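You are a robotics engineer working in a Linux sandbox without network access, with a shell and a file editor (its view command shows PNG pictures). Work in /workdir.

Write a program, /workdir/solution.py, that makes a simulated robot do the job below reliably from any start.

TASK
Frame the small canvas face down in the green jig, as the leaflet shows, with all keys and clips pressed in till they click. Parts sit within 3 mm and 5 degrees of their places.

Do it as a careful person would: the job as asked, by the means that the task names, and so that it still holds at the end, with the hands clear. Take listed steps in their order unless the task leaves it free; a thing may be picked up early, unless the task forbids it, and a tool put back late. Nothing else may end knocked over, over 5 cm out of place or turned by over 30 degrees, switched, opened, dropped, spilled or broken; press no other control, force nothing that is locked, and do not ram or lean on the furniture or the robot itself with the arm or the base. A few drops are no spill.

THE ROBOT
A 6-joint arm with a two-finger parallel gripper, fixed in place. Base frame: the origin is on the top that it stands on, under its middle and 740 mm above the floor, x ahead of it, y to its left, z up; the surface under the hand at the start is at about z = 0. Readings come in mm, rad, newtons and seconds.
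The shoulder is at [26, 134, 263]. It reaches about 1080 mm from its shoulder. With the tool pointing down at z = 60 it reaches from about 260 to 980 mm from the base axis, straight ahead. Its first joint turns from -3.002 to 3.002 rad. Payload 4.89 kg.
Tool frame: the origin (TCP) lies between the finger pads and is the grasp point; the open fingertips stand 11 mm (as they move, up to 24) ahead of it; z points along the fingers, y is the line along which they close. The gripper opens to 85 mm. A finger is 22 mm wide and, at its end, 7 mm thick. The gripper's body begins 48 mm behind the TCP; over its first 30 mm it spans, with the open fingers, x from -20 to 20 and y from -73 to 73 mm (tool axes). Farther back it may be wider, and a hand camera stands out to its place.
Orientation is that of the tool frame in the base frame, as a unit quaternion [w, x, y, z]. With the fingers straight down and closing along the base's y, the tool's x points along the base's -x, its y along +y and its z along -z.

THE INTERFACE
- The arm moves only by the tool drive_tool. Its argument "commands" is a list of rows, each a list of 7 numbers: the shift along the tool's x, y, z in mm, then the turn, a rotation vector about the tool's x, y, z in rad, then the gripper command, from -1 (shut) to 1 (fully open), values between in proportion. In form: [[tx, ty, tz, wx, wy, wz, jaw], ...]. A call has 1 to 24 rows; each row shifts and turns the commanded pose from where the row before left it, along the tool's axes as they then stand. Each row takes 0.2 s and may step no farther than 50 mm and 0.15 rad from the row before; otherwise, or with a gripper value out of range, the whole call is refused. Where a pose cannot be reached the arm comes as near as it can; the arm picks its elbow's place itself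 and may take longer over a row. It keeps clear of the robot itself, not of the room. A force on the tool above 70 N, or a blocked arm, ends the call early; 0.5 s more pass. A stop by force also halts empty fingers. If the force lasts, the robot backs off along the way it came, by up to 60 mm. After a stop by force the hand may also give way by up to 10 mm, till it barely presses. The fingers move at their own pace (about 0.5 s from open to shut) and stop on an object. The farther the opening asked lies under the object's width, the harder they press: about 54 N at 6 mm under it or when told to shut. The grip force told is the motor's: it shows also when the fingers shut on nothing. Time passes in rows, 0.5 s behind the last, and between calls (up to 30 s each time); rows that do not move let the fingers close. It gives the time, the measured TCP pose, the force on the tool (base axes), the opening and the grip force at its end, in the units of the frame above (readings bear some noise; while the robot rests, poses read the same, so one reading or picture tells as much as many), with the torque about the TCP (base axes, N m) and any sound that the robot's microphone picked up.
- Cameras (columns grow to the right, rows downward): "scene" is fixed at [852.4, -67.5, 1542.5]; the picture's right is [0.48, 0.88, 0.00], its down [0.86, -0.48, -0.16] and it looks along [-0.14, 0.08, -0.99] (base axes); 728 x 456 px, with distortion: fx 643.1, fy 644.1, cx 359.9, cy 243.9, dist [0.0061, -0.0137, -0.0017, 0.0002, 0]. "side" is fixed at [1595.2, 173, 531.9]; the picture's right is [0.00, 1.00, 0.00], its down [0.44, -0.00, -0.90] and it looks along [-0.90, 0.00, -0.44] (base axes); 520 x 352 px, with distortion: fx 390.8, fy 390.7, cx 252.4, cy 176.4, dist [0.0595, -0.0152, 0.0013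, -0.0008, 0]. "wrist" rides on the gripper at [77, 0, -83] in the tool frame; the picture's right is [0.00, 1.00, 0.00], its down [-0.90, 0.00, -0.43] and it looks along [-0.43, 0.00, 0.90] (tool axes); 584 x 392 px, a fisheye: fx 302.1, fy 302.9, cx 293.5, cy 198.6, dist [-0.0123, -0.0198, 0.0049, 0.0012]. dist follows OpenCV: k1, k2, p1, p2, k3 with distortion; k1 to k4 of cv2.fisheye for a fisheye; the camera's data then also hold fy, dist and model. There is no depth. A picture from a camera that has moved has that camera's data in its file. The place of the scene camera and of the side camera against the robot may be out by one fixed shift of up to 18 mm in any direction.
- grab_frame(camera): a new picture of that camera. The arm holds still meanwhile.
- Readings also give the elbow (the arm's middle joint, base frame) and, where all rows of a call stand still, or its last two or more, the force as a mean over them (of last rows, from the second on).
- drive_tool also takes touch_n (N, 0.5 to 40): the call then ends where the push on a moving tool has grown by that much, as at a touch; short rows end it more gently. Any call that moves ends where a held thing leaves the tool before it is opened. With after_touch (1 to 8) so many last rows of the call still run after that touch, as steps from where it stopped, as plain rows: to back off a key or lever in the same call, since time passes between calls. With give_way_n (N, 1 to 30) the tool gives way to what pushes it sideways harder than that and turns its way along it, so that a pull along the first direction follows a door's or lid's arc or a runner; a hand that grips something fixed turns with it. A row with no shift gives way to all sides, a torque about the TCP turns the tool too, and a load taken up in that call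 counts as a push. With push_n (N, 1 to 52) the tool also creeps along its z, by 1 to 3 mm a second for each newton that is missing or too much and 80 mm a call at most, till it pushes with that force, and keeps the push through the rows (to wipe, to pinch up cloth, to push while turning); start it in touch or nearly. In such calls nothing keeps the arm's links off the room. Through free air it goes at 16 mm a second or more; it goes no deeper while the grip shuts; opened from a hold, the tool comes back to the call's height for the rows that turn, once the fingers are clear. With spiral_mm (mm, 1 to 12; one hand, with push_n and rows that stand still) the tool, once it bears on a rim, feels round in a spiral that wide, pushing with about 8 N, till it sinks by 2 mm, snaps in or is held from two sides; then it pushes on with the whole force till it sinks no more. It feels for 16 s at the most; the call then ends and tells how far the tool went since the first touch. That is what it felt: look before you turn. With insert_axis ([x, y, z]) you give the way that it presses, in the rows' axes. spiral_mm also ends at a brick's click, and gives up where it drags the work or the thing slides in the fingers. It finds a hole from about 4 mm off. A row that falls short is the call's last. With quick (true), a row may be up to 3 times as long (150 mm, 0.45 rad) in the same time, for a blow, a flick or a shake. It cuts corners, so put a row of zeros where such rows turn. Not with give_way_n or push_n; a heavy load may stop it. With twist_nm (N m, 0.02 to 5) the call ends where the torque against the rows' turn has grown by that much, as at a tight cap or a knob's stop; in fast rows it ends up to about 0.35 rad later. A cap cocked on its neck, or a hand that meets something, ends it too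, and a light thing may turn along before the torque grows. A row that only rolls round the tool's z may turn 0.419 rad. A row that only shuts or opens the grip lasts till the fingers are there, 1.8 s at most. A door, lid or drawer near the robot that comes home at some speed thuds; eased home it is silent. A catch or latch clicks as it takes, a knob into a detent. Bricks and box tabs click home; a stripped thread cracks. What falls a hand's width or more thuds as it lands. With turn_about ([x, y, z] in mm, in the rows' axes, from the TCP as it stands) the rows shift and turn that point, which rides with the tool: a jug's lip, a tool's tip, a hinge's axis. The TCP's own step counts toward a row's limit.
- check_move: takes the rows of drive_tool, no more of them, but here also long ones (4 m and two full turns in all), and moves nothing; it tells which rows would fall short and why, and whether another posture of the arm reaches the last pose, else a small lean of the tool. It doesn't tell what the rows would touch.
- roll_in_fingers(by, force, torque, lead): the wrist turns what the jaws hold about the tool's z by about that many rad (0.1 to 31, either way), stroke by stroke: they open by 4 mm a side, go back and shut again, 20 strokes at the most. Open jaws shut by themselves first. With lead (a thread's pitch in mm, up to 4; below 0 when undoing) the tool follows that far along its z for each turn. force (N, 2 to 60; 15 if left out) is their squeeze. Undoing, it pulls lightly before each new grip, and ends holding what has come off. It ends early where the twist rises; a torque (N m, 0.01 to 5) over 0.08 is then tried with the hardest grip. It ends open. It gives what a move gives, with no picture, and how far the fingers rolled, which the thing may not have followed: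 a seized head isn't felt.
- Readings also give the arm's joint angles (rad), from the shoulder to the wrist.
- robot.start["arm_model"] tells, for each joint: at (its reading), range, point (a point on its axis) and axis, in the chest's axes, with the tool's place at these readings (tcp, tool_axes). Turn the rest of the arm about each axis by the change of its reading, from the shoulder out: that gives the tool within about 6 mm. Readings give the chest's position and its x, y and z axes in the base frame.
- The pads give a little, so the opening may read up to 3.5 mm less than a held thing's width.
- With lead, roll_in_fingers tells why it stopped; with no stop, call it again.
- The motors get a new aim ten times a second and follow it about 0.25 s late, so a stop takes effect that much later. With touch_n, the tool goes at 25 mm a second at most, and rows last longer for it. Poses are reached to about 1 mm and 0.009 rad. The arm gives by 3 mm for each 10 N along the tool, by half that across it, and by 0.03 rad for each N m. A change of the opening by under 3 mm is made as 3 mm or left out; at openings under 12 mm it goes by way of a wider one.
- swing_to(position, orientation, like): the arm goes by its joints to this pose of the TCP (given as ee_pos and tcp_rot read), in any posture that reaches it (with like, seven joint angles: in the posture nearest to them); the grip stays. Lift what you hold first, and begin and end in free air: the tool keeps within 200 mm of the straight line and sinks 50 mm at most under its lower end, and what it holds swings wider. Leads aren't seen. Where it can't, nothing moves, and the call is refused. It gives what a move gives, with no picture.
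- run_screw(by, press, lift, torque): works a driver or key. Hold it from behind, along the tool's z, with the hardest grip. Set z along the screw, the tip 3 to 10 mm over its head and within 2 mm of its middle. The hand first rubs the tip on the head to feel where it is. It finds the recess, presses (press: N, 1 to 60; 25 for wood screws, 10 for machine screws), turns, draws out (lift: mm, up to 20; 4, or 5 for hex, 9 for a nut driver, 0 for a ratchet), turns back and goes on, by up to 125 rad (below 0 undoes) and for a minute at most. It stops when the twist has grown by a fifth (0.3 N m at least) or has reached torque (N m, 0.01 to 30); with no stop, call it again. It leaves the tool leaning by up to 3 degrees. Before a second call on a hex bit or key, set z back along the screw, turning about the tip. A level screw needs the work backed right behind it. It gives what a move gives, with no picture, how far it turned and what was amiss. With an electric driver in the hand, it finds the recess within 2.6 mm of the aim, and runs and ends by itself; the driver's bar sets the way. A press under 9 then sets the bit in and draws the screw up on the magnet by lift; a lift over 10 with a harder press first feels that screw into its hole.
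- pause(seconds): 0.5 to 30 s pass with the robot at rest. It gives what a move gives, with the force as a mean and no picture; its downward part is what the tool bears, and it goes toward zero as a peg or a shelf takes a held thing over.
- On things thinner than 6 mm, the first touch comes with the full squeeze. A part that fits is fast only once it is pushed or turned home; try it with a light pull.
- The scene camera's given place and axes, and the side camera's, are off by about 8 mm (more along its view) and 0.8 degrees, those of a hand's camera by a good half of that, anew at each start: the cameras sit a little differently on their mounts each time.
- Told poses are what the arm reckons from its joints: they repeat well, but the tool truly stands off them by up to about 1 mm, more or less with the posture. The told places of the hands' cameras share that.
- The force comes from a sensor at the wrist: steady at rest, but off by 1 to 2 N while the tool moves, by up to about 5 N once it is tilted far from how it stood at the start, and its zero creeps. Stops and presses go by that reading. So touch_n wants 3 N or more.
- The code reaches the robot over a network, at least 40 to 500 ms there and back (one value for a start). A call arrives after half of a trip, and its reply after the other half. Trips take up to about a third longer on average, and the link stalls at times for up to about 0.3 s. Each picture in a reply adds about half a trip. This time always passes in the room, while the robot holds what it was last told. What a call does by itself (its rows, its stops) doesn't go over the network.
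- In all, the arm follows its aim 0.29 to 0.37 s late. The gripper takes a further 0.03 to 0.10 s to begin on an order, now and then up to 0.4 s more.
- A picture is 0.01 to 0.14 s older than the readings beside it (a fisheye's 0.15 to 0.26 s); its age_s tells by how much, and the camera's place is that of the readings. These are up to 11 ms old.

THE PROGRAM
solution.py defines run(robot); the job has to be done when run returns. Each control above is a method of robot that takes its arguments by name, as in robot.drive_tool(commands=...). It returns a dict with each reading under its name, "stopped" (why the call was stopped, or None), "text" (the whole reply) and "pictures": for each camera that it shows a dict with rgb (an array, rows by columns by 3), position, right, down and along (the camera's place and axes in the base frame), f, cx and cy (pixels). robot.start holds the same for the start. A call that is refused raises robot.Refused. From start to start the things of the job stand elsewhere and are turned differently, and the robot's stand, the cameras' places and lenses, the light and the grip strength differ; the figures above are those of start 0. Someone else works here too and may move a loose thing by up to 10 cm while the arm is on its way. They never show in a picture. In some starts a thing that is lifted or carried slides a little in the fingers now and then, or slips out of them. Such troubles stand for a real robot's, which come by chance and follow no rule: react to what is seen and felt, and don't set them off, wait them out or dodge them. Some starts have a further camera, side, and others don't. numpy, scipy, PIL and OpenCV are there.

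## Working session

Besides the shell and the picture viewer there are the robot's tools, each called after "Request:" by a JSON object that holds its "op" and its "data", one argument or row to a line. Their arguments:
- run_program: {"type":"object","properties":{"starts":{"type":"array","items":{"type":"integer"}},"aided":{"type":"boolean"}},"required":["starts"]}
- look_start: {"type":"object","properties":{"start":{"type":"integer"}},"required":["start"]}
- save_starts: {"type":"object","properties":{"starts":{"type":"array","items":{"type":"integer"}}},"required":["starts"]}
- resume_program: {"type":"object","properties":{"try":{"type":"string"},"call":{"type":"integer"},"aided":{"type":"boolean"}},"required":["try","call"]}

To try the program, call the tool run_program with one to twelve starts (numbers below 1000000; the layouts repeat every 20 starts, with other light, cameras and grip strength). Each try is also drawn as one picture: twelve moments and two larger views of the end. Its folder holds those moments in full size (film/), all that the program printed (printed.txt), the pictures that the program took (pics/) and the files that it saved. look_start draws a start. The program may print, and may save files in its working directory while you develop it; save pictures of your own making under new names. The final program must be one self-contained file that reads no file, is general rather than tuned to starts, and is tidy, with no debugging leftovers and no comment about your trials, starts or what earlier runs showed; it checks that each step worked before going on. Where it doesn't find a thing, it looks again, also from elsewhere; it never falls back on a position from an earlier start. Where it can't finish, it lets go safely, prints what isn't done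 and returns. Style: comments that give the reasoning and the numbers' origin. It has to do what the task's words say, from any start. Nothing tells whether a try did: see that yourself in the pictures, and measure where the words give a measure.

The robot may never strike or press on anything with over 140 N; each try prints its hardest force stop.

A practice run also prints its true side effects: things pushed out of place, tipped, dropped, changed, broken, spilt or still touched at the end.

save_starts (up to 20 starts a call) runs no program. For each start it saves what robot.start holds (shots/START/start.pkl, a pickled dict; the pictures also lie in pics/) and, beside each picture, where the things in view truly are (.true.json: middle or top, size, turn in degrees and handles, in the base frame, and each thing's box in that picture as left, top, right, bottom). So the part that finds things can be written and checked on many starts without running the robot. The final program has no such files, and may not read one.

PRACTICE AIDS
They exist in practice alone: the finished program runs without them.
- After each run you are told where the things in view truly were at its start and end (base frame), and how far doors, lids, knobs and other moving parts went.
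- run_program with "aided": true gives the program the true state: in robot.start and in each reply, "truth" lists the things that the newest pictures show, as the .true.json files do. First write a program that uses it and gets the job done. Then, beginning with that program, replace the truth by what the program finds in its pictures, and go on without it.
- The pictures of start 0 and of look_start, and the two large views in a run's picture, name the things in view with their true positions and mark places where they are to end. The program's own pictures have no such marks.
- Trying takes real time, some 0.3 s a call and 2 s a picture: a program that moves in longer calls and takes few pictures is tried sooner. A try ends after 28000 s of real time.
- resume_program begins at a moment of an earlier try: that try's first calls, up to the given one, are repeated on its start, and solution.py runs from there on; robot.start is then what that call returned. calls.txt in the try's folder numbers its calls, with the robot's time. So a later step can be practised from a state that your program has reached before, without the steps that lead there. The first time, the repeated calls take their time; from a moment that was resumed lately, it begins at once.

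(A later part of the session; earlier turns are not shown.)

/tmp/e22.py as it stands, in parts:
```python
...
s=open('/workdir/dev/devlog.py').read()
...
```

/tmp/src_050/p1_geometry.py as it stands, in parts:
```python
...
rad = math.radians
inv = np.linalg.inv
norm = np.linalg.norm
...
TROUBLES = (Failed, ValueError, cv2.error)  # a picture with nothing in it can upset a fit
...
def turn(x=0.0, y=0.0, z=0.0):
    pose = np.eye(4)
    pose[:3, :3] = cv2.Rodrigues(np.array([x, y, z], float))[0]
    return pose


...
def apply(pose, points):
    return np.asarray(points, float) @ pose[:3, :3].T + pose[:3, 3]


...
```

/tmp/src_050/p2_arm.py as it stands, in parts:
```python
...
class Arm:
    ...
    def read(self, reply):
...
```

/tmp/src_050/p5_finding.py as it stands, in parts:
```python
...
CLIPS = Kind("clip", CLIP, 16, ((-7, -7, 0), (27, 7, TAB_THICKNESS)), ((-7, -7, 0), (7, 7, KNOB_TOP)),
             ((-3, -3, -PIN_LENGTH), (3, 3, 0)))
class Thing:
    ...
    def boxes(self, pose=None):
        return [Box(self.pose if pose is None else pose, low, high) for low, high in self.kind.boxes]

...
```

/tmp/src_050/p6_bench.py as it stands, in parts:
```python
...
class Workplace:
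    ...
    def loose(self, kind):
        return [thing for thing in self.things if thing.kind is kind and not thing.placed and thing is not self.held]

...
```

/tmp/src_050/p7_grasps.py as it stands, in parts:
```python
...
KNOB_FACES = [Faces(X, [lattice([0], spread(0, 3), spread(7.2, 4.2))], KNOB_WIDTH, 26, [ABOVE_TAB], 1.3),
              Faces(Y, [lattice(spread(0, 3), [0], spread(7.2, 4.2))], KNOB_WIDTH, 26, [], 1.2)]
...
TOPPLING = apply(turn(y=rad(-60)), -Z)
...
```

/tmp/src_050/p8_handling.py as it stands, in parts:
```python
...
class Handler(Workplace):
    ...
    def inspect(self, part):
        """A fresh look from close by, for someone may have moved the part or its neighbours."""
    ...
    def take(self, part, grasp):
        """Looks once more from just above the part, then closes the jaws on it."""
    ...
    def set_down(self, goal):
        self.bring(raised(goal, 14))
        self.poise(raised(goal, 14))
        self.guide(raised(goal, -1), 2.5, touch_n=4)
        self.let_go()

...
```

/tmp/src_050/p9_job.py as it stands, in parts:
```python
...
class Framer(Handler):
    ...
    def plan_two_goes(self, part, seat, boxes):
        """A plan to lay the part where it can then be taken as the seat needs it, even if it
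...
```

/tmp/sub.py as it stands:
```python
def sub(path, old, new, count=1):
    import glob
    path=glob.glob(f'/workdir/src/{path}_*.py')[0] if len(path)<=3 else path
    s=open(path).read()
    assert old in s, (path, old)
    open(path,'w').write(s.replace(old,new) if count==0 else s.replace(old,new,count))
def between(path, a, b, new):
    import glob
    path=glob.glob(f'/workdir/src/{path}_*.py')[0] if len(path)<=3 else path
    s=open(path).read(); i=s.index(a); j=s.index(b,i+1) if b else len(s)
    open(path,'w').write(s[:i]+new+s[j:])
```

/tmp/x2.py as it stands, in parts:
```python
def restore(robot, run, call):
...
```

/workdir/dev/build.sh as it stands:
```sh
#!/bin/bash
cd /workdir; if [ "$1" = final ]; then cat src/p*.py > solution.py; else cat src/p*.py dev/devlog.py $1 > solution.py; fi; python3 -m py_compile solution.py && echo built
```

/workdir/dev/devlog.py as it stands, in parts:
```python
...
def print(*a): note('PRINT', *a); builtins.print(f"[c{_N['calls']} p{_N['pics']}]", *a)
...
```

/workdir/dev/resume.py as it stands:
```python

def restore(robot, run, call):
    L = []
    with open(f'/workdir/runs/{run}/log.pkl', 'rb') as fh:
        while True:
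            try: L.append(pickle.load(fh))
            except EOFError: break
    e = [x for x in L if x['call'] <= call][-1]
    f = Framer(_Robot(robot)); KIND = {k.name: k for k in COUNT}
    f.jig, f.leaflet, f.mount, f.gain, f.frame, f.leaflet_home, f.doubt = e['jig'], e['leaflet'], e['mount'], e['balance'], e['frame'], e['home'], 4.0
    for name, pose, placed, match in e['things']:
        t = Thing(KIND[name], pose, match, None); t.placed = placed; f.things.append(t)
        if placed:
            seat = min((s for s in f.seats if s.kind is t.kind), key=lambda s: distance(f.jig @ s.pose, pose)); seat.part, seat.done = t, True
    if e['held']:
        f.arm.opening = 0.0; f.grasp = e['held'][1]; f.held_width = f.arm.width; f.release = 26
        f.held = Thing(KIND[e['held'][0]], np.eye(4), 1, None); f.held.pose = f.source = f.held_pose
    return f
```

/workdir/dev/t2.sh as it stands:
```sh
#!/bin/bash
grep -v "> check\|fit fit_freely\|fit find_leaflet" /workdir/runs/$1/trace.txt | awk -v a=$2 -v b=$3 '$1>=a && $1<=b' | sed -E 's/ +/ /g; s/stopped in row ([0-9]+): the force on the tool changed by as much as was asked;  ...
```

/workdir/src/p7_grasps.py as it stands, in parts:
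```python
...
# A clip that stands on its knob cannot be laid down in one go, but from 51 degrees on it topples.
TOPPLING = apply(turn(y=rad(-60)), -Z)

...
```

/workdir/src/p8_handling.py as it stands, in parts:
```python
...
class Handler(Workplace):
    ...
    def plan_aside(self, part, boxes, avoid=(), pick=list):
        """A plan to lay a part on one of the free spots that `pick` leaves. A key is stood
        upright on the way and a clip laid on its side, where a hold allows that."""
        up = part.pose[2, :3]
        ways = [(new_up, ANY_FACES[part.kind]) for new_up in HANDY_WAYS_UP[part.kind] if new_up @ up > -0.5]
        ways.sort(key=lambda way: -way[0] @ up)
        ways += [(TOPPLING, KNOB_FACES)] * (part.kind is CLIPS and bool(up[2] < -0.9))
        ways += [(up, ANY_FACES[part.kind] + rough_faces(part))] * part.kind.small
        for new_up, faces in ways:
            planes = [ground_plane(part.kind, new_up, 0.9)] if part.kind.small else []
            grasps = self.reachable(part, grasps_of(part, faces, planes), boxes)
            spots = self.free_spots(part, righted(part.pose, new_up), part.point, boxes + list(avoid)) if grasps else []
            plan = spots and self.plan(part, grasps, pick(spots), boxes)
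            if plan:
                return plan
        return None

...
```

Request:
{"op": "run_program", "data": {
  "starts": [70,72,73,74,75,76,77,78,79,80,81,82]
}}

```text
start 70: the program ran to its end; ended at 1141 s after 787 calls; force stops 0; side effects: none; picture: runs/050_start70/film.png
truly, at the start (base frame, mm): long frame moulding middle [369.0, 240.0, 12.0], turned 51.0 degrees; short frame moulding middle [289.0, -138.0, 12.0], turned 133.0 degrees; long frame moulding middle [310.0, -18.0, 12.0], turned -57.0 degrees; short frame moulding middle [249.0, -217.0, 12.0], turned -41.0 degrees; small canvas middle [870.0, 380.0, 9.0], turned -132.0 degrees; dovetail key middle [774.0, 237.0, 8.0], turned -179.0 degrees; canvas clip middle [861.0, 606.0, 7.0], turned -4.0 degrees; dovetail key middle [502.0, 389.0, 8.0], turned -122.0 degrees; canvas clip middle [705.0, 640.0, 7.0], turned -41.0 degrees; dovetail key middle [759.0, 499.0, 8.0], turned 124.0 degrees; canvas clip middle [675.0, 396.0, 7.0], turned -92.0 degrees; dovetail key middle [549.0, 493.0, 8.0], turned -57.0 degrees; canvas clip middle [733.0, 441.0, 7.0], turned -138.0 degrees; leaflet middle [280.0, 373.0, 133.0], turned 44.0 degrees; clip holder middle [693.0, 523.0, 8.0], turned 45.0 degrees
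truly, at the end (base frame, mm): long frame moulding middle [636.0, 71.0, 24.0], turned 45.0 degrees; short frame moulding middle [467.0, 50.0, 24.0], turned -45.0 degrees; long frame moulding middle [488.0, 219.0, 24.0], turned -135.0 degrees; short frame moulding middle [658.0, 241.0, 24.0], turned 135.0 degrees; small canvas middle [562.0, 146.0, 27.0], turned -135.0 degrees; dovetail key middle [584.0, 319.0, 28.0], turned 135.0 degrees; canvas clip middle [473.0, 56.0, 37.0], turned -44.0 degrees; dovetail key middle [541.0, -29.0, 28.0], turned 134.0 degrees; canvas clip middle [652.0, 235.0, 37.0], turned 136.0 degrees; dovetail key middle [388.0, 124.0, 28.0], turned 45.0 degrees; canvas clip middle [630.0, 77.0, 37.0], turned 45.0 degrees; dovetail key middle [736.0, 166.0, 28.0], turned -135.0 degrees; canvas clip middle [494.0, 213.0, 37.0], turned -136.0 degrees; leaflet middle [280.0, 373.0, 133.0], turned 44.0 degrees; clip holder middle [693.0, 523.0, 8.0], turned 45.0 degrees
[c787 p76] the canvas is framed
[c787 p76] robot 1140 s, real 1372 s, cpu 101 s

start 72: the program ran to its end; ended at 1351 s after 910 calls; force stops 0; side effects: none; picture: runs/050_start72/film.png
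truly, at the start (base frame, mm): long frame moulding middle [350.0, 160.0, 12.0], turned 179.0 degrees; short frame moulding middle [391.0, 12.0, 12.0], turned -179.0 degrees; long frame moulding middle [321.0, 94.0, 12.0], turned 2.0 degrees; short frame moulding middle [418.0, -68.0, 12.0], turned -1.0 degrees; small canvas middle [426.0, 749.0, 9.0], turned 90.0 degrees; dovetail key middle [275.0, 779.0, 8.0], turned -113.0 degrees; canvas clip middle [127.0, 443.0, 7.0], turned 154.0 degrees; dovetail key middle [267.0, 670.0, 8.0], turned -61.0 degrees; canvas clip middle [58.0, 892.0, 7.0], turned 76.0 degrees; dovetail key middle [93.0, 716.0, 8.0], turned 96.0 degrees; canvas clip middle [267.0, 586.0, 9.0], turned 70.0 degrees; dovetail key middle [121.0, 561.0, 8.0], turned -150.0 degrees; canvas clip middle [27.0, 685.0, 7.0], turned 128.0 degrees
truly, at the end (base frame, mm): long frame moulding middle [241.0, 400.0, 24.0], turned -90.0 degrees; short frame moulding middle [345.0, 535.0, 24.0], turned -180.0 degrees; long frame moulding middle [450.0, 400.0, 24.0], turned 90.0 degrees; short frame moulding middle [345.0, 265.0, 24.0], turned 0.0 degrees; small canvas middle [345.0, 400.0, 27.0], turned 90.0 degrees; dovetail key middle [237.0, 262.0, 28.0], turned -90.0 degrees; canvas clip middle [441.0, 400.0, 37.0], turned 89.0 degrees; dovetail key middle [453.0, 538.0, 28.0], turned -90.0 degrees; canvas clip middle [345.0, 526.0, 37.0], turned 180.0 degrees; dovetail key middle [453.0, 262.0, 28.0], turned 0.0 degrees; canvas clip middle [345.0, 274.0, 37.0], turned 1.0 degrees; dovetail key middle [237.0, 538.0, 28.0], turned 180.0 degrees; canvas clip middle [249.0, 400.0, 37.0], turned -89.0 degrees; leaflet middle [-15.0, 409.0, 133.0],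 turned 90.0 degrees
[c87 p19] trying again: stopped in row 16: the held thing left the tool; the commanded pose is now the measured one
[c772 p78] trying again: a clip was not where it had been
[c910 p93] the canvas is framed
[c910 p93] robot 1350 s, real 1585 s, cpu 144 s

start 73: the program ran to its end; ended at 1328 s after 929 calls; force stops 1, the hardest at 70 N; side effects: none; picture: runs/050_start73/film.png
truly, at the start (base frame, mm): long frame moulding middle [462.0, -79.0, 12.0], turned 131.0 degrees; short frame moulding middle [351.0, -198.0, 12.0], turned 132.0 degrees; long frame moulding middle [398.0, -130.0, 12.0], turned -45.0 degrees; short frame moulding middle [271.0, -259.0, 12.0], turned 130.0 degrees; small canvas middle [867.0, 304.0, 9.0], turned -42.0 degrees; dovetail key middle [686.0, 369.0, 8.0], turned 55.0 degrees; canvas clip middle [636.0, 651.0, 7.0], turned 11.0 degrees; dovetail key middle [666.0, 535.0, 8.0], turned 84.0 degrees; canvas clip middle [559.0, 305.0, 7.0], turned -41.0 degrees; dovetail key middle [970.0, 490.0, 8.0], turned 59.0 degrees; canvas clip middle [613.0, 479.0, 7.0], turned -46.0 degrees; dovetail key middle [879.0, 529.0, 8.0], turned 126.0 degrees; canvas clip middle [599.0, 350.0, 7.0], turned -172.0 degrees; leaflet middle [373.0, 331.0, 133.0], turned 46.0 degrees
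truly, at the end (base frame, mm): long frame moulding middle [524.0, 183.0, 24.0], turned -135.0 degrees; short frame moulding middle [693.0, 205.0, 24.0], turned 135.0 degrees; long frame moulding middle [672.0, 36.0, 24.0], turned 45.0 degrees; short frame moulding middle [503.0, 14.0, 24.0], turned -45.0 degrees; small canvas middle [599.0, 110.0, 27.0], turned -135.0 degrees; dovetail key middle [577.0, -64.0, 28.0], turned -45.0 degrees; canvas clip middle [530.0, 177.0, 37.0], turned -133.0 degrees; dovetail key middle [619.0, 284.0, 28.0], turned -45.0 degrees; canvas clip middle [666.0, 42.0, 37.0], turned 46.0 degrees; dovetail key middle [424.0, 88.0, 28.0], turned 45.0 degrees; canvas clip middle [687.0, 199.0, 37.0], turned 134.0 degrees; dovetail key middle [772.0, 131.0, 28.0], turned 45.0 degrees; canvas clip middle [509.0, 20.0, 37.0], turned -45.0 degrees; leaflet middle [372.0, 333.0, 133.0], turned 46.0 degrees
[c378 p45] trying again: a clip was not where it had been
[c929 p90] the canvas is framed
[c929 p90] robot 1328 s, real 1637 s, cpu 164 s

start 74: the program ran to its end; ended at 1375 s after 910 calls; force stops 0; side effects: none; picture: runs/050_start74/film.png
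truly, at the start (base frame, mm): long frame moulding middle [336.0, 269.0, 12.0], turned 176.0 degrees; short frame moulding middle [335.0, 105.0, 12.0], turned -180.0 degrees; long frame moulding middle [335.0, 167.0, 12.0], turned -1.0 degrees; short frame moulding middle [405.0, 23.0, 12.0], turned -11.0 degrees; small canvas middle [386.0, 933.0, 9.0], turned -1.0 degrees; dovetail key middle [177.0, 671.0, 8.0], turned -50.0 degrees; canvas clip middle [267.0, 789.0, 7.0], turned 78.0 degrees; dovetail key middle [35.0, 739.0, 8.0], turned -170.0 degrees; canvas clip middle [97.0, 861.0, 7.0], turned 154.0 degrees; dovetail key middle [128.0, 707.0, 8.0], turned 149.0 degrees; canvas clip middle [211.0, 740.0, 7.0], turned -101.0 degrees; dovetail key middle [429.0, 765.0, 8.0], turned 89.0 degrees; canvas clip middle [139.0, 555.0, 7.0], turned 61.0 degrees; leaflet middle [-5.0, 480.0, 133.0], turned 91.0 degrees
truly, at the end (base frame, mm): long frame moulding middle [240.0, 501.0, 24.0], turned -90.0 degrees; short frame moulding middle [345.0, 366.0, 24.0], turned 0.0 degrees; long frame moulding middle [449.0, 500.0, 24.0], turned 90.0 degrees; short frame moulding middle [345.0, 635.0, 24.0], turned 180.0 degrees; small canvas middle [344.0, 501.0, 27.0], turned -90.0 degrees; dovetail key middle [453.0, 638.0, 28.0], turned 90.0 degrees; canvas clip middle [345.0, 375.0, 37.0], turned 0.0 degrees; dovetail key middle [237.0, 363.0, 28.0], turned -90.0 degrees; canvas clip middle [345.0, 626.0, 37.0], turned -180.0 degrees; dovetail key middle [237.0, 639.0, 28.0], turned 179.0 degrees; canvas clip middle [249.0, 501.0, 37.0], turned -90.0 degrees; dovetail key middle [453.0, 362.0, 28.0], turned 0.0 degrees; canvas clip middle [441.0, 500.0, 37.0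], turned 90.0 degrees; leaflet middle [-5.0, 480.0, 133.0], turned 91.0 degrees; clip holder middle [170.0, 860.0, 8.0], turned 90.0 degrees
[c769 p75] trying again: stopped in row 4: the held thing left the tool; the commanded pose is now the measured one
[c799 p78] trying again: stopped in row 5: the held thing left the tool; the commanded pose is now the measured one
[c846 p83] trying again: a clip was not where it had been
[c910 p89] the canvas is framed
[c910 p89] robot 1375 s, real 1634 s, cpu 157 s

start 75: the program ran to its end; ended at 1661 s after 1001 calls; force stops 0; side effects: none; picture: runs/050_start75/film.png
truly, at the start (base frame, mm): long frame moulding middle [397.0, -14.0, 12.0], turned 129.0 degrees; short frame moulding middle [335.0, -175.0, 12.0], turned 127.0 degrees; long frame moulding middle [404.0, -133.0, 12.0], turned -46.0 degrees; short frame moulding middle [259.0, -264.0, 12.0], turned -28.0 degrees; small canvas middle [913.0, 327.0, 9.0], turned 39.0 degrees; dovetail key middle [809.0, 464.0, 8.0], turned 96.0 degrees; canvas clip middle [569.0, 348.0, 7.0], turned -99.0 degrees; dovetail key middle [879.0, 576.0, 8.0], turned 123.0 degrees; canvas clip middle [789.0, 221.0, 7.0], turned -120.0 degrees; dovetail key middle [850.0, 144.0, 8.0], turned -17.0 degrees; canvas clip middle [581.0, 575.0, 7.0], turned -160.0 degrees; dovetail key middle [585.0, 451.0, 8.0], turned -129.0 degrees; canvas clip middle [502.0, 301.0, 7.0], turned 24.0 degrees; leaflet middle [298.0, 316.0, 133.0], turned 45.0 degrees; clip holder middle [728.0, 488.0, 8.0], turned 45.0 degrees
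truly, at the end (base frame, mm): long frame moulding middle [672.0, 36.0, 24.0], turned 45.0 degrees; short frame moulding middle [693.0, 205.0, 24.0], turned 135.0 degrees; long frame moulding middle [524.0, 184.0, 24.0], turned -135.0 degrees; short frame moulding middle [503.0, 14.0, 24.0], turned -45.0 degrees; small canvas middle [598.0, 110.0, 27.0], turned -135.0 degrees; dovetail key middle [772.0, 131.0, 28.0], turned 46.0 degrees; canvas clip middle [687.0, 199.0, 37.0], turned 135.0 degrees; dovetail key middle [423.0, 89.0, 28.0], turned 46.0 degrees; canvas clip middle [530.0, 178.0, 37.0], turned -132.0 degrees; dovetail key middle [576.0, -65.0, 28.0], turned -44.0 degrees; canvas clip middle [508.0, 20.0, 37.0], turned -44.0 degrees; dovetail key middle [619.0, 283.0, 28.0], turned 134.0 degrees; canvas clip middle [666.0, 42.0, 37.0], turned 46.0 degrees; leaflet middle [296.0, 317.0, 133.0], turned 44.0 degrees; clip holder middle [728.0, 488.0, 8.0], turned 45.0 degrees
[c117 p21] trying again: stopped in row 9: the held thing left the tool; the commanded pose is now the measured one
[c275 p36] trying again: stopped in row 9: the held thing left the tool; the commanded pose is now the measured one
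[c300 p39] trying again: stopped in row 6: the held thing left the tool; the commanded pose is now the measured one
[c1001 p97] the canvas is framed
[c1001 p97] robot 1660 s, real 1892 s, cpu 142 s

start 76: the program ran to its end; ended at 1268 s after 905 calls; force stops 0; side effects: none; picture: runs/050_start76/film.png
truly, at the start (base frame, mm): long frame moulding middle [372.0, 155.0, 12.0], turned -4.0 degrees; short frame moulding middle [353.0, 10.0, 12.0], turned -176.0 degrees; long frame moulding middle [334.0, 80.0, 12.0], turned 0.0 degrees; short frame moulding middle [369.0, -111.0, 12.0], turned 4.0 degrees; small canvas middle [426.0, 773.0, 9.0], turned 96.0 degrees; dovetail key middle [129.0, 453.0, 8.0], turned -39.0 degrees; canvas clip middle [128.0, 622.0, 7.0], turned 47.0 degrees; dovetail key middle [281.0, 619.0, 8.0], turned -26.0 degrees; canvas clip middle [376.0, 586.0, 9.0], turned 70.0 degrees; dovetail key middle [128.0, 935.0, 8.0], turned 0.0 degrees; canvas clip middle [36.0, 673.0, 7.0], turned -63.0 degrees; dovetail key middle [107.0, 891.0, 8.0], turned 6.0 degrees; canvas clip middle [258.0, 737.0, 7.0], turned 13.0 degrees; leaflet middle [-14.0, 406.0, 133.0], turned 90.0 degrees
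truly, at the end (base frame, mm): long frame moulding middle [450.0, 400.0, 24.0], turned 90.0 degrees; short frame moulding middle [345.0, 265.0, 24.0], turned 0.0 degrees; long frame moulding middle [240.0, 400.0, 24.0], turned -90.0 degrees; short frame moulding middle [346.0, 535.0, 24.0], turned 180.0 degrees; small canvas middle [345.0, 400.0, 27.0], turned 90.0 degrees; dovetail key middle [453.0, 262.0, 28.0], turned 1.0 degrees; canvas clip middle [442.0, 400.0, 37.0], turned 91.0 degrees; dovetail key middle [238.0, 538.0, 28.0], turned 0.0 degrees; canvas clip middle [346.0, 526.0, 37.0], turned -180.0 degrees; dovetail key middle [237.0, 262.0, 28.0], turned 90.0 degrees; canvas clip middle [346.0, 274.0, 37.0], turned -1.0 degrees; dovetail key middle [454.0, 538.0, 28.0], turned 91.0 degrees; canvas clip middle [249.0, 400.0, 37.0], turned -91.0 degrees; leaflet middle [-15.0, 406.0, 133.0], turned 90.0 degrees; clip holder middle [170.0, 760.0, 8.0], turned 90.0 degrees
[c905 p85] the canvas is framed
[c905 p85] robot 1268 s, real 1519 s, cpu 124 s

start 77: the program ran to its end; ended at 1318 s after 961 calls; force stops 0; side effects: none; picture: runs/050_start77/film.png
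truly, at the start (base frame, mm): long frame moulding middle [399.0, -10.0, 12.0], turned 128.0 degrees; short frame moulding middle [321.0, -163.0, 12.0], turned 141.0 degrees; long frame moulding middle [292.0, -23.0, 12.0], turned -44.0 degrees; short frame moulding middle [241.0, -222.0, 12.0], turned -54.0 degrees; small canvas middle [927.0, 317.0, 9.0], turned 46.0 degrees; dovetail key middle [859.0, 562.0, 8.0], turned 133.0 degrees; canvas clip middle [847.0, 468.0, 7.0], turned -16.0 degrees; dovetail key middle [518.0, 317.0, 8.0], turned -118.0 degrees; canvas clip middle [726.0, 337.0, 7.0], turned -110.0 degrees; dovetail key middle [905.0, 594.0, 8.0], turned 166.0 degrees; canvas clip middle [606.0, 497.0, 7.0], turned -175.0 degrees; dovetail key middle [595.0, 394.0, 8.0], turned -48.0 degrees; canvas clip middle [718.0, 617.0, 7.0], turned 172.0 degrees; leaflet middle [325.0, 320.0, 133.0], turned 43.0 degrees
truly, at the end (base frame, mm): long frame moulding middle [523.0, 184.0, 24.0], turned -135.0 degrees; short frame moulding middle [693.0, 205.0, 24.0], turned 135.0 degrees; long frame moulding middle [672.0, 36.0, 24.0], turned 45.0 degrees; short frame moulding middle [502.0, 15.0, 24.0], turned -45.0 degrees; small canvas middle [597.0, 109.0, 27.0], turned 45.0 degrees; dovetail key middle [772.0, 131.0, 28.0], turned -135.0 degrees; canvas clip middle [508.0, 21.0, 37.0], turned -44.0 degrees; dovetail key middle [576.0, -64.0, 28.0], turned 135.0 degrees; canvas clip middle [687.0, 198.0, 37.0], turned 136.0 degrees; dovetail key middle [423.0, 89.0, 28.0], turned -136.0 degrees; canvas clip middle [529.0, 177.0, 37.0], turned -136.0 degrees; dovetail key middle [619.0, 283.0, 28.0], turned -46.0 degrees; canvas clip middle [666.0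, 42.0, 37.0], turned 46.0 degrees; leaflet middle [323.0, 322.0, 133.0], turned 43.0 degrees; clip holder middle [728.0, 488.0, 8.0], turned 45.0 degrees
[c961 p89] the canvas is framed
[c961 p89] robot 1318 s, real 1608 s, cpu 154 s

start 78: the program ran to its end; ended at 1647 s after 975 calls; force stops 0; side effects: none; picture: runs/050_start78/film.png
truly, at the start (base frame, mm): long frame moulding middle [369.0, -65.0, 12.0], turned 127.0 degrees; short frame moulding middle [263.0, -192.0, 12.0], turned 133.0 degrees; long frame moulding middle [344.0, -169.0, 12.0], turned -44.0 degrees; short frame moulding middle [238.0, -271.0, 12.0], turned -50.0 degrees; small canvas middle [840.0, 291.0, 9.0], turned -124.0 degrees; dovetail key middle [518.0, 257.0, 8.0], turned 93.0 degrees; canvas clip middle [904.0, 519.0, 7.0], turned -160.0 degrees; dovetail key middle [525.0, 456.0, 8.0], turned -113.0 degrees; canvas clip middle [507.0, 311.0, 7.0], turned -35.0 degrees; dovetail key middle [646.0, 319.0, 8.0], turned 116.0 degrees; canvas clip middle [947.0, 466.0, 7.0], turned -106.0 degrees; dovetail key middle [486.0, 397.0, 8.0], turned 169.0 degrees; canvas clip middle [706.0, 609.0, 7.0], turned 21.0 degrees; clip holder middle [693.0, 453.0, 8.0], turned 45.0 degrees; leaflet middle [309.0, 259.0, 133.0], turned 47.0 degrees
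truly, at the end (base frame, mm): long frame moulding middle [488.0, 148.0, 24.0], turned -135.0 degrees; short frame moulding middle [468.0, -21.0, 24.0], turned -45.0 degrees; long frame moulding middle [636.0, 1.0, 24.0], turned 45.0 degrees; short frame moulding middle [657.0, 170.0, 24.0], turned 135.0 degrees; small canvas middle [562.0, 75.0, 27.0], turned -135.0 degrees; dovetail key middle [542.0, -100.0, 28.0], turned -45.0 degrees; canvas clip middle [631.0, 7.0, 37.0], turned 45.0 degrees; dovetail key middle [388.0, 53.0, 28.0], turned -135.0 degrees; canvas clip middle [494.0, 142.0, 37.0], turned -134.0 degrees; dovetail key middle [736.0, 96.0, 28.0], turned 45.0 degrees; canvas clip middle [651.0, 164.0, 37.0], turned 134.0 degrees; dovetail key middle [583.0, 249.0, 28.0], turned 136.0 degrees; canvas clip middle [473.0, -15.0, 37.0], turned -44.0 degrees; leaflet middle [307.0, 260.0, 133.0], turned 46.0 degrees; clip holder middle [693.0, 453.0, 8.0], turned 45.0 degrees
[c235 p31] trying again: a long moulding was not where it had been
[c244 p33] trying again: a long moulding was not where it had been
[c975 p94] the canvas is framed
[c975 p94] robot 1646 s, real 1837 s, cpu 148 s

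start 79: the program ran to its end; ended at 1244 s after 832 calls; force stops 0; side effects: none; picture: runs/050_start79/film.png
truly, at the start (base frame, mm): long frame moulding middle [439.0, -44.0, 12.0], turned 138.0 degrees; short frame moulding middle [263.0, -116.0, 12.0], turned 135.0 degrees; long frame moulding middle [339.0, -94.0, 12.0], turned -47.0 degrees; short frame moulding middle [237.0, -251.0, 12.0], turned -31.0 degrees; small canvas middle [934.0, 397.0, 9.0], turned 59.0 degrees; dovetail key middle [517.0, 382.0, 8.0], turned -85.0 degrees; canvas clip middle [514.0, 565.0, 7.0], turned 9.0 degrees; dovetail key middle [677.0, 317.0, 8.0], turned -49.0 degrees; canvas clip middle [713.0, 379.0, 7.0], turned -111.0 degrees; dovetail key middle [588.0, 640.0, 8.0], turned 0.0 degrees; canvas clip middle [652.0, 638.0, 7.0], turned -43.0 degrees; dovetail key middle [832.0, 256.0, 8.0], turned -43.0 degrees; canvas clip middle [795.0, 225.0, 7.0], turned 11.0 degrees; leaflet middle [301.0, 406.0, 133.0], turned 45.0 degrees; clip holder middle [693.0, 523.0, 8.0], turned 45.0 degrees
truly, at the end (base frame, mm): long frame moulding middle [489.0, 218.0, 24.0], turned -135.0 degrees; short frame moulding middle [468.0, 50.0, 24.0], turned -45.0 degrees; long frame moulding middle [637.0, 71.0, 24.0], turned 45.0 degrees; short frame moulding middle [658.0, 240.0, 24.0], turned 135.0 degrees; small canvas middle [563.0, 145.0, 27.0], turned 45.0 degrees; dovetail key middle [542.0, -29.0, 28.0], turned 135.0 degrees; canvas clip middle [652.0, 234.0, 37.0], turned 135.0 degrees; dovetail key middle [389.0, 123.0, 28.0], turned -46.0 degrees; canvas clip middle [495.0, 213.0, 37.0], turned -134.0 degrees; dovetail key middle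 [584.0, 319.0, 28.0], turned -45.0 degrees; canvas clip middle [631.0, 77.0, 37.0], turned 44.0 degrees; dovetail key middle [737.0, 166.0, 28.0], turned 45.0 degrees; canvas clip middle [473.0, 56.0, 37.0], turned -44.0 degrees; leaflet middle [301.0, 406.0, 133.0], turned 45.0 degrees; clip holder middle [693.0, 523.0, 8.0], turned 45.0 degrees
[c409 p47] trying again: stopped in row 16: the held thing left the tool; the commanded pose is now the measured one
[c832 p82] the canvas is framed
[c832 p82] robot 1243 s, real 1481 s, cpu 96 s

start 80: the program ran to its end; ended at 1627 s after 1005 calls; force stops 0; side effects: none; picture: runs/050_start80/film.png
truly, at the start (base frame, mm): long frame moulding middle [391.0, -26.0, 12.0], turned 136.0 degrees; short frame moulding middle [298.0, -134.0, 12.0], turned 134.0 degrees; long frame moulding middle [387.0, -135.0, 12.0], turned -46.0 degrees; short frame moulding middle [267.0, -258.0, 12.0], turned -25.0 degrees; small canvas middle [940.0, 392.0, 9.0], turned -121.0 degrees; dovetail key middle [782.0, 244.0, 8.0], turned -44.0 degrees; canvas clip middle [482.0, 278.0, 7.0], turned -42.0 degrees; dovetail key middle [807.0, 645.0, 8.0], turned 75.0 degrees; canvas clip middle [686.0, 357.0, 7.0], turned -128.0 degrees; dovetail key middle [816.0, 212.0, 8.0], turned 86.0 degrees; canvas clip middle [594.0, 388.0, 7.0], turned 110.0 degrees; dovetail key middle [610.0, 496.0, 8.0], turned 46.0 degrees; canvas clip middle [561.0, 464.0, 7.0], turned -150.0 degrees; leaflet middle [310.0, 310.0, 133.0], turned 48.0 degrees; clip holder middle [728.0, 488.0, 8.0], turned 45.0 degrees
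truly, at the end (base frame, mm): long frame moulding middle [523.0, 184.0, 24.0], turned -135.0 degrees; short frame moulding middle [502.0, 14.0, 24.0], turned -45.0 degrees; long frame moulding middle [672.0, 36.0, 24.0], turned 45.0 degrees; short frame moulding middle [693.0, 205.0, 24.0], turned 135.0 degrees; small canvas middle [599.0, 110.0, 27.0], turned -135.0 degrees; dovetail key middle [619.0, 284.0, 28.0], turned -45.0 degrees; canvas clip middle [666.0, 42.0, 37.0], turned 44.0 degrees; dovetail key middle [423.0, 89.0, 28.0], turned 45.0 degrees; canvas clip middle [529.0, 178.0, 37.0], turned -135.0 degrees; dovetail key middle [772.0, 131.0, 28.0], turned 45.0 degrees; canvas clip middle [687.0, 199.0, 37.0], turned 135.0 degrees; dovetail key middle [576.0, -65.0, 28.0], turned -45.0 degrees; canvas clip middle [508.0, 20.0, 37.0], turned -44.0 degrees; leaflet middle [310.0, 310.0, 133.0], turned 48.0 degrees
[c82 p20] trying again: a clip was not where it had been
[c1005 p97] the canvas is framed
[c1005 p97] robot 1627 s, real 1876 s, cpu 143 s

start 81: the program ran to its end; ended at 1387 s after 840 calls; force stops 0; side effects: none; picture: runs/050_start81/film.png
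truly, at the start (base frame, mm): long frame moulding middle [392.0, -24.0, 12.0], turned 141.0 degrees; short frame moulding middle [331.0, -181.0, 12.0], turned 136.0 degrees; long frame moulding middle [345.0, -98.0, 12.0], turned -42.0 degrees; short frame moulding middle [276.0, -253.0, 12.0], turned -35.0 degrees; small canvas middle [886.0, 344.0, 9.0], turned 44.0 degrees; dovetail key middle [693.0, 319.0, 8.0], turned 103.0 degrees; canvas clip middle [662.0, 358.0, 7.0], turned 154.0 degrees; dovetail key middle [737.0, 271.0, 8.0], turned 137.0 degrees; canvas clip middle [955.0, 524.0, 7.0], turned -43.0 degrees; dovetail key middle [605.0, 370.0, 8.0], turned 84.0 degrees; canvas clip middle [636.0, 527.0, 7.0], turned -133.0 degrees; dovetail key middle [826.0, 623.0, 8.0], turned 102.0 degrees; canvas clip middle [501.0, 332.0, 7.0], turned -67.0 degrees; leaflet middle [337.0, 370.0, 133.0], turned 45.0 degrees
truly, at the end (base frame, mm): long frame moulding middle [524.0, 184.0, 24.0], turned -135.0 degrees; short frame moulding middle [693.0, 205.0, 24.0], turned 135.0 degrees; long frame moulding middle [671.0, 35.0, 24.0], turned 45.0 degrees; short frame moulding middle [503.0, 14.0, 24.0], turned -45.0 degrees; small canvas middle [598.0, 109.0, 27.0], turned 46.0 degrees; dovetail key middle [576.0, -65.0, 28.0], turned -45.0 degrees; canvas clip middle [687.0, 199.0, 37.0], turned 135.0 degrees; dovetail key middle [619.0, 284.0, 28.0], turned 135.0 degrees; canvas clip middle [509.0, 20.0, 37.0], turned -45.0 degrees; dovetail key middle [771.0, 130.0, 28.0], turned 46.0 degrees; canvas clip middle [530.0, 178.0, 37.0], turned -134.0 degrees; dovetail key middle [424.0, 89.0, 28.0], turned 45.0 degrees; canvas clip middle [665.0, 41.0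, 37.0], turned 46.0 degrees; leaflet middle [335.0, 372.0, 133.0], turned 45.0 degrees; clip holder middle [728.0, 488.0, 8.0], turned 45.0 degrees
[c840 p83] the canvas is framed
[c840 p83] robot 1386 s, real 1659 s, cpu 119 s

start 82: the program ran to its end; ended at 1964 s after 1200 calls; force stops 0; side effects: none; picture: runs/050_start82/film.png
truly, at the start (base frame, mm): long frame moulding middle [396.0, -88.0, 12.0], turned 139.0 degrees; short frame moulding middle [273.0, -205.0, 12.0], turned -44.0 degrees; long frame moulding middle [306.0, -115.0, 12.0], turned -42.0 degrees; short frame moulding middle [252.0, -322.0, 12.0], turned -46.0 degrees; small canvas middle [864.0, 338.0, 9.0], turned 139.0 degrees; dovetail key middle [703.0, 279.0, 8.0], turned -150.0 degrees; canvas clip middle [523.0, 416.0, 7.0], turned -67.0 degrees; dovetail key middle [857.0, 163.0, 8.0], turned -45.0 degrees; canvas clip middle [546.0, 543.0, 7.0], turned 34.0 degrees; dovetail key middle [458.0, 228.0, 8.0], turned 167.0 degrees; canvas clip middle [772.0, 594.0, 7.0], turned 73.0 degrees; dovetail key middle [558.0, 455.0, 8.0], turned -53.0 degrees; canvas clip middle [596.0, 342.0, 7.0], turned 177.0 degrees; clip holder middle [693.0, 453.0, 8.0], turned 45.0 degrees; leaflet middle [279.0, 229.0, 133.0], turned 54.0 degrees
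truly, at the end (base frame, mm): long frame moulding middle [488.0, 149.0, 24.0], turned -135.0 degrees; short frame moulding middle [467.0, -21.0, 24.0], turned -45.0 degrees; long frame moulding middle [635.0, 0.0, 24.0], turned 45.0 degrees; short frame moulding middle [657.0, 170.0, 24.0], turned 135.0 degrees; small canvas middle [562.0, 74.0, 27.0], turned 45.0 degrees; dovetail key middle [735.0, 96.0, 28.0], turned -135.0 degrees; canvas clip middle [494.0, 143.0, 37.0], turned -135.0 degrees; dovetail key middle [583.0, 249.0, 28.0], turned -45.0 degrees; canvas clip middle [629.0, 6.0, 37.0], turned 45.0 degrees; dovetail key middle [540.0, -100.0, 28.0], turned 135.0 degrees; canvas clip middle [473.0, -15.0, 37.0], turned -47.0 degrees; dovetail key middle [388.0, 53.0, 28.0], turned -47.0 degrees; canvas clip middle [651.0, 164.0, 37.0], turned 135.0 degrees; leaflet middle [277.0, 231.0, 133.0], turned 54.0 degrees; clip holder middle [693.0, 453.0, 8.0], turned 45.0 degrees
[c337 p39] trying again: stopped in row 8: the held thing left the tool; the commanded pose is now the measured one
[c443 p48] trying again: stopped in row 8: the held thing left the tool; the commanded pose is now the measured one
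[c542 p56] trying again: a key is not in its slot
[c777 p76] trying again: stopped in row 8: the held thing left the tool; the commanded pose is now the measured one
[c843 p84] trying again: there is no better place for the leaflet
[c939 p92] trying again: a clip was not where it had been
[c1034 p103] trying again: there is no better place for the leaflet
[c1200 p121] the canvas is framed
[c1200 p121] robot 1963 s, real 2230 s, cpu 221 s
```

```bash
cd /workdir; grep -n "force" runs/050_start73/trace.txt | grep -v "changed by as much" | cut -c1-200; n=$(grep "force" runs/050_start73/trace.txt | grep -v "changed by as much" | head -1 | awk '{print $1}'); bash dev/t2.sh 050_start73 $((n-25)) $((n+15)) 170; echo; bash dev/t2.sh 050_start82 500 560 150;  echo; bash dev/t2.sh 050_start82 770 1100 120 | grep -v "fit \|TOUCH\|close_on\|= "
```

```text
150: 600    901 p62      > snap stopped in row 2: the force on the tool passed its limit at 70 N (the readi [423.   89.3  59.6] [-0.1 -0.2 -0.3]
580 p61 = [ 40.7 200.1 8. ]/88.7 F [ 0. -0.02 0.31] M [0.03 0.01 0.01] w 20.0
584 p62 fit set_key 0.88 [-0.4 -0.6 0. 0. 0. 0.1]
584 p62 sink [-138.2 107.4 37. ]/45.1 14.0 0.5 
590 p62 = True [-138.4 107.2 38.1]/44.6 F [-0.3 -0.2 0.2] M [ 0.06 -0.06 0.01] w 20.0
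592 p62 press 
598 p62 > TOUCH r8 [423. 89.3 60.6] [0.1 0. 0.8]
600 p62 > snap stopped in row 2: the force on the tool passed its limit at 70 N (the readi [423. 89.3 59.6] [-0.1 -0.2 -0.3]
601 p62 = True -0.399 F [-0.2 -0.2 -0.9] M [ 0.04 -0.04 -0.02] w 0.0
601 p62 fill <seat canvas [0. 0.]>
606 p63 fit check_frame 0.82 [ 0.3 -0.4 0. 0. 0. 0. ]
610 p64 take <canvas [328. -53. 9.] m1.00 f0> <g o36 w1.22>
615 p65 fit take 1.00 [ 0.3 -0. 0. 0. 0. 0. ]
615 p65 close_on <canvas [328. -53. 9.] m1.00 f0> <g o36 w1.22>

504 p54 fit take 0.96 [ 0.3 -0.7 0. 0. 0. -0.1]
504 p54 fit take 0.96 [-0.2 0.4 0. 0. 0. 0.2]
504 p54 close_on <key [267. 273. 8.] m0.99 f0> <g o27 w0.83>
516 p54 = [266.7 272.6 8. ]/127.1 F [ 1.08 -0.25 0.04] M [0.03 0.17 0. ] w 14.0
520 p55 fit set_key 1.00 [-0.2 -0.2 0. 0. 0. -0.1]
520 p55 sink [-138.1 107.2 37. ]/44.9 14.0 0.5 
523 p55 = True [-137.9 107.4 38.2]/44.8 F [ 0.7 -0.6 0.2] M [ 0.1 0.11 -0.01] w 14.0
525 p55 press 
534 p55 > TOUCH r4 [386.7 54.1 74.9] [0.8 0.1 1.5]
537 p55 = False 13.769 F [1. 0.3 0. ] M [-0.07 0.12 0.01] w 0.0
542 p56 fit press_key 0.50 [-0.2 -1.5 0. 0. 0. 0.8]
542 p56 PRINT trying again: a key is not in its slot
542 p56 recover a key 
542 p56 fill <seat key [-138. 108.]>
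546 p57 take <key [-139. 109. 43.] m0.91 f0.5> <g o32 w0.37>
551 p58 fit take 0.93 [-1.2 0. 0.7 0. -1.4 -0. ]
551 p58 fit take 0.87 [ 0.5 0. -0.4 0. -0.4 -0. ]
551 p58 close_on <key [-139. 109. 43.] m0.91 f0.5> <g o32 w0.37>
560 p58 = [-139.3 108.7 43.2]/44.5 F [1.18 1.78 0.09] M [-0.31 0.1 0.28] w 20.0
560 p58 set_down [-240. -100. 8.]/16.5

775 p76 set_down [231.6 94.5 7. ]/27.2
777 p76 > stopped in row 8: the held thing left the tool; the commanded pose is now t [666.2 324.8 57.4] [0. 0. 0.3]
777 p76 PRINT trying again: stopped in row 8: the held thing left the tool; the commanded pose is now the measured one
777 p76 recover stoppe
778 p76 search_near 
783 p77 fill <seat clip [ 0. -106.]>
787 p78 take <clip [319. 342. 7.] m0.94 f0> <g o26 w0.77>
809 p80 sink [ 0.6 -107.1 37. ]/60.0 13.0 1.5 
813 p80 > stopped in row 3: the held thing left the tool; the commanded pose is now t [665.8 7.1 51.1] [2. 2.1 1.2]
819 p81 tab 135.2 [-1.22 -0.41] []
819 p81 press 
829 p81 > snap [637.4 -1. 71. ] [-7.3 1.3 35. ]
830 p81 fill <seat clip [136. -0.]>
838 p83 make_way <clip [515. 220. 7.] m0.86 f0> <seat clip [136. -0.]>
838 p83 shift_leaflet <clip [515. 220. 7.] m0.86 f0.5>
843 p84 PRINT trying again: there is no better place for the leaflet
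843 p84 recover there 
843 p84 fill <seat clip [136. -0.]>
847 p85 take <clip [237. 136. 11.] m0.97 f0> <g o26 w1.20>
857 p86 set_down [297.6 94.6 12.1]/66.2
872 p87 take <clip [300. 107. 11.] m0.98 f0> <g o26 w1.20>
888 p88 set_down [355.3 96.5 12.1]/36.8
902 p89 take <clip [366. 101. 11.] m0.99 f0> <g o26 w1.12>
919 p90 set_down [355.5 36.2 12.1]/40.4
934 p91 search_near 
939 p92 PRINT trying again: a clip was not where it had been
939 p92 recover a clip
939 p92 fill <seat clip [136. -0.]>
947 p94 take <clip [349. 29. 16.] m0.79 f0> <g o26 w0.92>
968 p96 sink [136. -1.1 37. ]/-120.0 13.0 1.5 
976 p96 > stopped in row 3: it sank and bears again, or is held from two sides; the c [661.7 155.9 59.2] [ 1.7 -1.1 3.3]
982 p97 tab -68.5 [-2.26 1.03] []
982 p97 turn_clip <clip [131. -8. 38.] m0.95 f0> [135.1 1.2 37. ]/180.0
1000 p98 tab -135.0 [-2.77 1.24] []
1000 p98 press 
1010 p98 > snap [657.8 171.7 70.9] [-8.6 -1.8 33.6]
1011 p98 fill <seat clip [-136. -0.]>
1029 p102 make_way <clip [515. 220. 7.] m0.85 f0.5> <seat clip [-136. -0.]>
1029 p102 shift_leaflet <clip [515. 220. 7.] m0.85 f1.0>
1034 p103 PRINT trying again: there is no better place for the leaflet
1034 p103 recover there 
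1034 p103 fill <seat clip [-136. -0.]>
1050 p107 make_way <clip [515. 220. 7.] m0.89 f1.0> <seat clip [-136. -0.]>
1050 p107 shift_leaflet <clip [515. 220. 7.] m0.89 f1.5>
1054 p108 slide_leaflet 
1075 p111 take <clip [515. 219. 7.] m0.93 f1.5> <g o44 w0.49>
1092 p112 set_down [410.1 261.9 7.4]/-16.4
```

```bash
cd /workdir; cat > /tmp/e3.py <<'EOF'
exec(open('/tmp/sub.py').read())
sub('p7','''TOPPLING = apply(turn(y=rad(-60)), -Z)''','''TOPPLING = [apply(turn(y=rad(-angle)), -Z) for angle in (75, 62)]''')
sub('p8','''ways += [(TOPPLING, KNOB_FACES)] * (part.kind is CLIPS and bool(up[2] < -0.9))''','''ways += [(new_up, KNOB_FACES) for new_up in TOPPLING if part.kind is CLIPS and up[2] < -0.9]''')
EOF
python3 /tmp/e3.py
cat dev/resume.py > /tmp/x2.py; cat >> /tmp/x2.py <<'EOF'
def run(robot):
    f = restore(robot, '050_start82', 847)
    seat = next(s for s in f.seats if not s.done)
    part = min(f.loose(CLIPS), key=lambda t: norm(apply(inv(f.jig), t.point) - [237, 136, 11]))
    f.things = [t for t in f.things if t.placed or t.kind is not CLIPS or t is part]
    try:
        f.inspect(part)
        plan = f.plan_two_goes(part, seat, f.boxes(part))
        print(plan.goal[2, :3], plan.grasp)
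        f.take(part, plan.grasp); f.set_down(plan.goal)
        print('held', part.pose[2, :3], part.point)
        f.inspect(part)
        print('seen', part.pose[2, :3], part.point, part.match)
    except TROUBLES as trouble:
        print("giving up:", trouble)
EOF
dev/build.sh /tmp/x2.py; sed -n 845,848p runs/050_start82/calls.txt | cut -c1-120
```

```text
built
845 1370.0 s drive_tool
846 1371.1 s drive_tool
847 1371.4 s grab_frame
848 1375.2 s drive_tool
```

Request:
{"op": "resume_program", "data": {
  "try": "050_start82",
  "call": 847
}}

```text
start 82: the program ran to its end; ended at 1424 s after 33 calls; force stops 0; side effects: none; picture: runs/051_start82/film.png
truly, at the start (base frame, mm): long frame moulding middle [396.0, -88.0, 12.0], turned 139.0 degrees; short frame moulding middle [273.0, -205.0, 12.0], turned -44.0 degrees; long frame moulding middle [306.0, -115.0, 12.0], turned -42.0 degrees; short frame moulding middle [252.0, -322.0, 12.0], turned -46.0 degrees; small canvas middle [864.0, 338.0, 9.0], turned 139.0 degrees; dovetail key middle [703.0, 279.0, 8.0], turned -150.0 degrees; canvas clip middle [523.0, 416.0, 7.0], turned -67.0 degrees; dovetail key middle [857.0, 163.0, 8.0], turned -45.0 degrees; canvas clip middle [546.0, 543.0, 7.0], turned 34.0 degrees; dovetail key middle [458.0, 228.0, 8.0], turned 167.0 degrees; canvas clip middle [772.0, 594.0, 7.0], turned 73.0 degrees; dovetail key middle [558.0, 455.0, 8.0], turned -53.0 degrees; canvas clip middle [596.0, 342.0, 7.0], turned 177.0 degrees; clip holder middle [693.0, 453.0, 8.0], turned 45.0 degrees; leaflet middle [279.0, 229.0, 133.0], turned 54.0 degrees
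truly, at the end (base frame, mm): long frame moulding middle [488.0, 149.0, 24.0], turned -135.0 degrees; short frame moulding middle [466.0, -21.0, 24.0], turned -45.0 degrees; long frame moulding middle [636.0, 0.0, 24.0], turned 45.0 degrees; short frame moulding middle [657.0, 170.0, 24.0], turned 135.0 degrees; small canvas middle [562.0, 74.0, 27.0], turned 45.0 degrees; dovetail key middle [736.0, 95.0, 28.0], turned -135.0 degrees; canvas clip middle [494.0, 143.0, 37.0], turned -135.0 degrees; dovetail key middle [583.0, 249.0, 28.0], turned -45.0 degrees; canvas clip middle [630.0, 6.0, 37.0], turned 45.0 degrees; dovetail key middle [540.0, -100.0, 28.0], turned 135.0 degrees; canvas clip middle [772.0, 594.0, 7.0], turned 73.0 degrees; dovetail key middle [388.0, 53.0, 28.0], turned -47.0 degrees; canvas clip middle [701.0, 367.0, 11.0], turned 23.0 degrees; clip holder middle [693.0, 453.0, 8.0], turned 45.0 degrees; leaflet middle [324.0, 320.0, 133.0], turned 39.0 degrees
[c4 p1] [ 0.97 -0.   -0.26] Grasp(tool=array([[  0.97,   0.  ,  -0.26,   9.04],
       [ -0.  ,   1.  ,   0.  ,   0.  ],
       [  0.26,   0.  ,   0.97, -14.96],
       [  0.  ,   0.  ,   0.  ,   1.  ]]), opening=26, width=14.0, worth=np.float64(0.7419054457301082))
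[c29 p2] held [ 0.97 -0.   -0.25] [704.93 358.52  17.91]
[c33 p3] seen [ 0.  0. -1.] [700.51 366.98  11.  ] 0.9504134606569958
```

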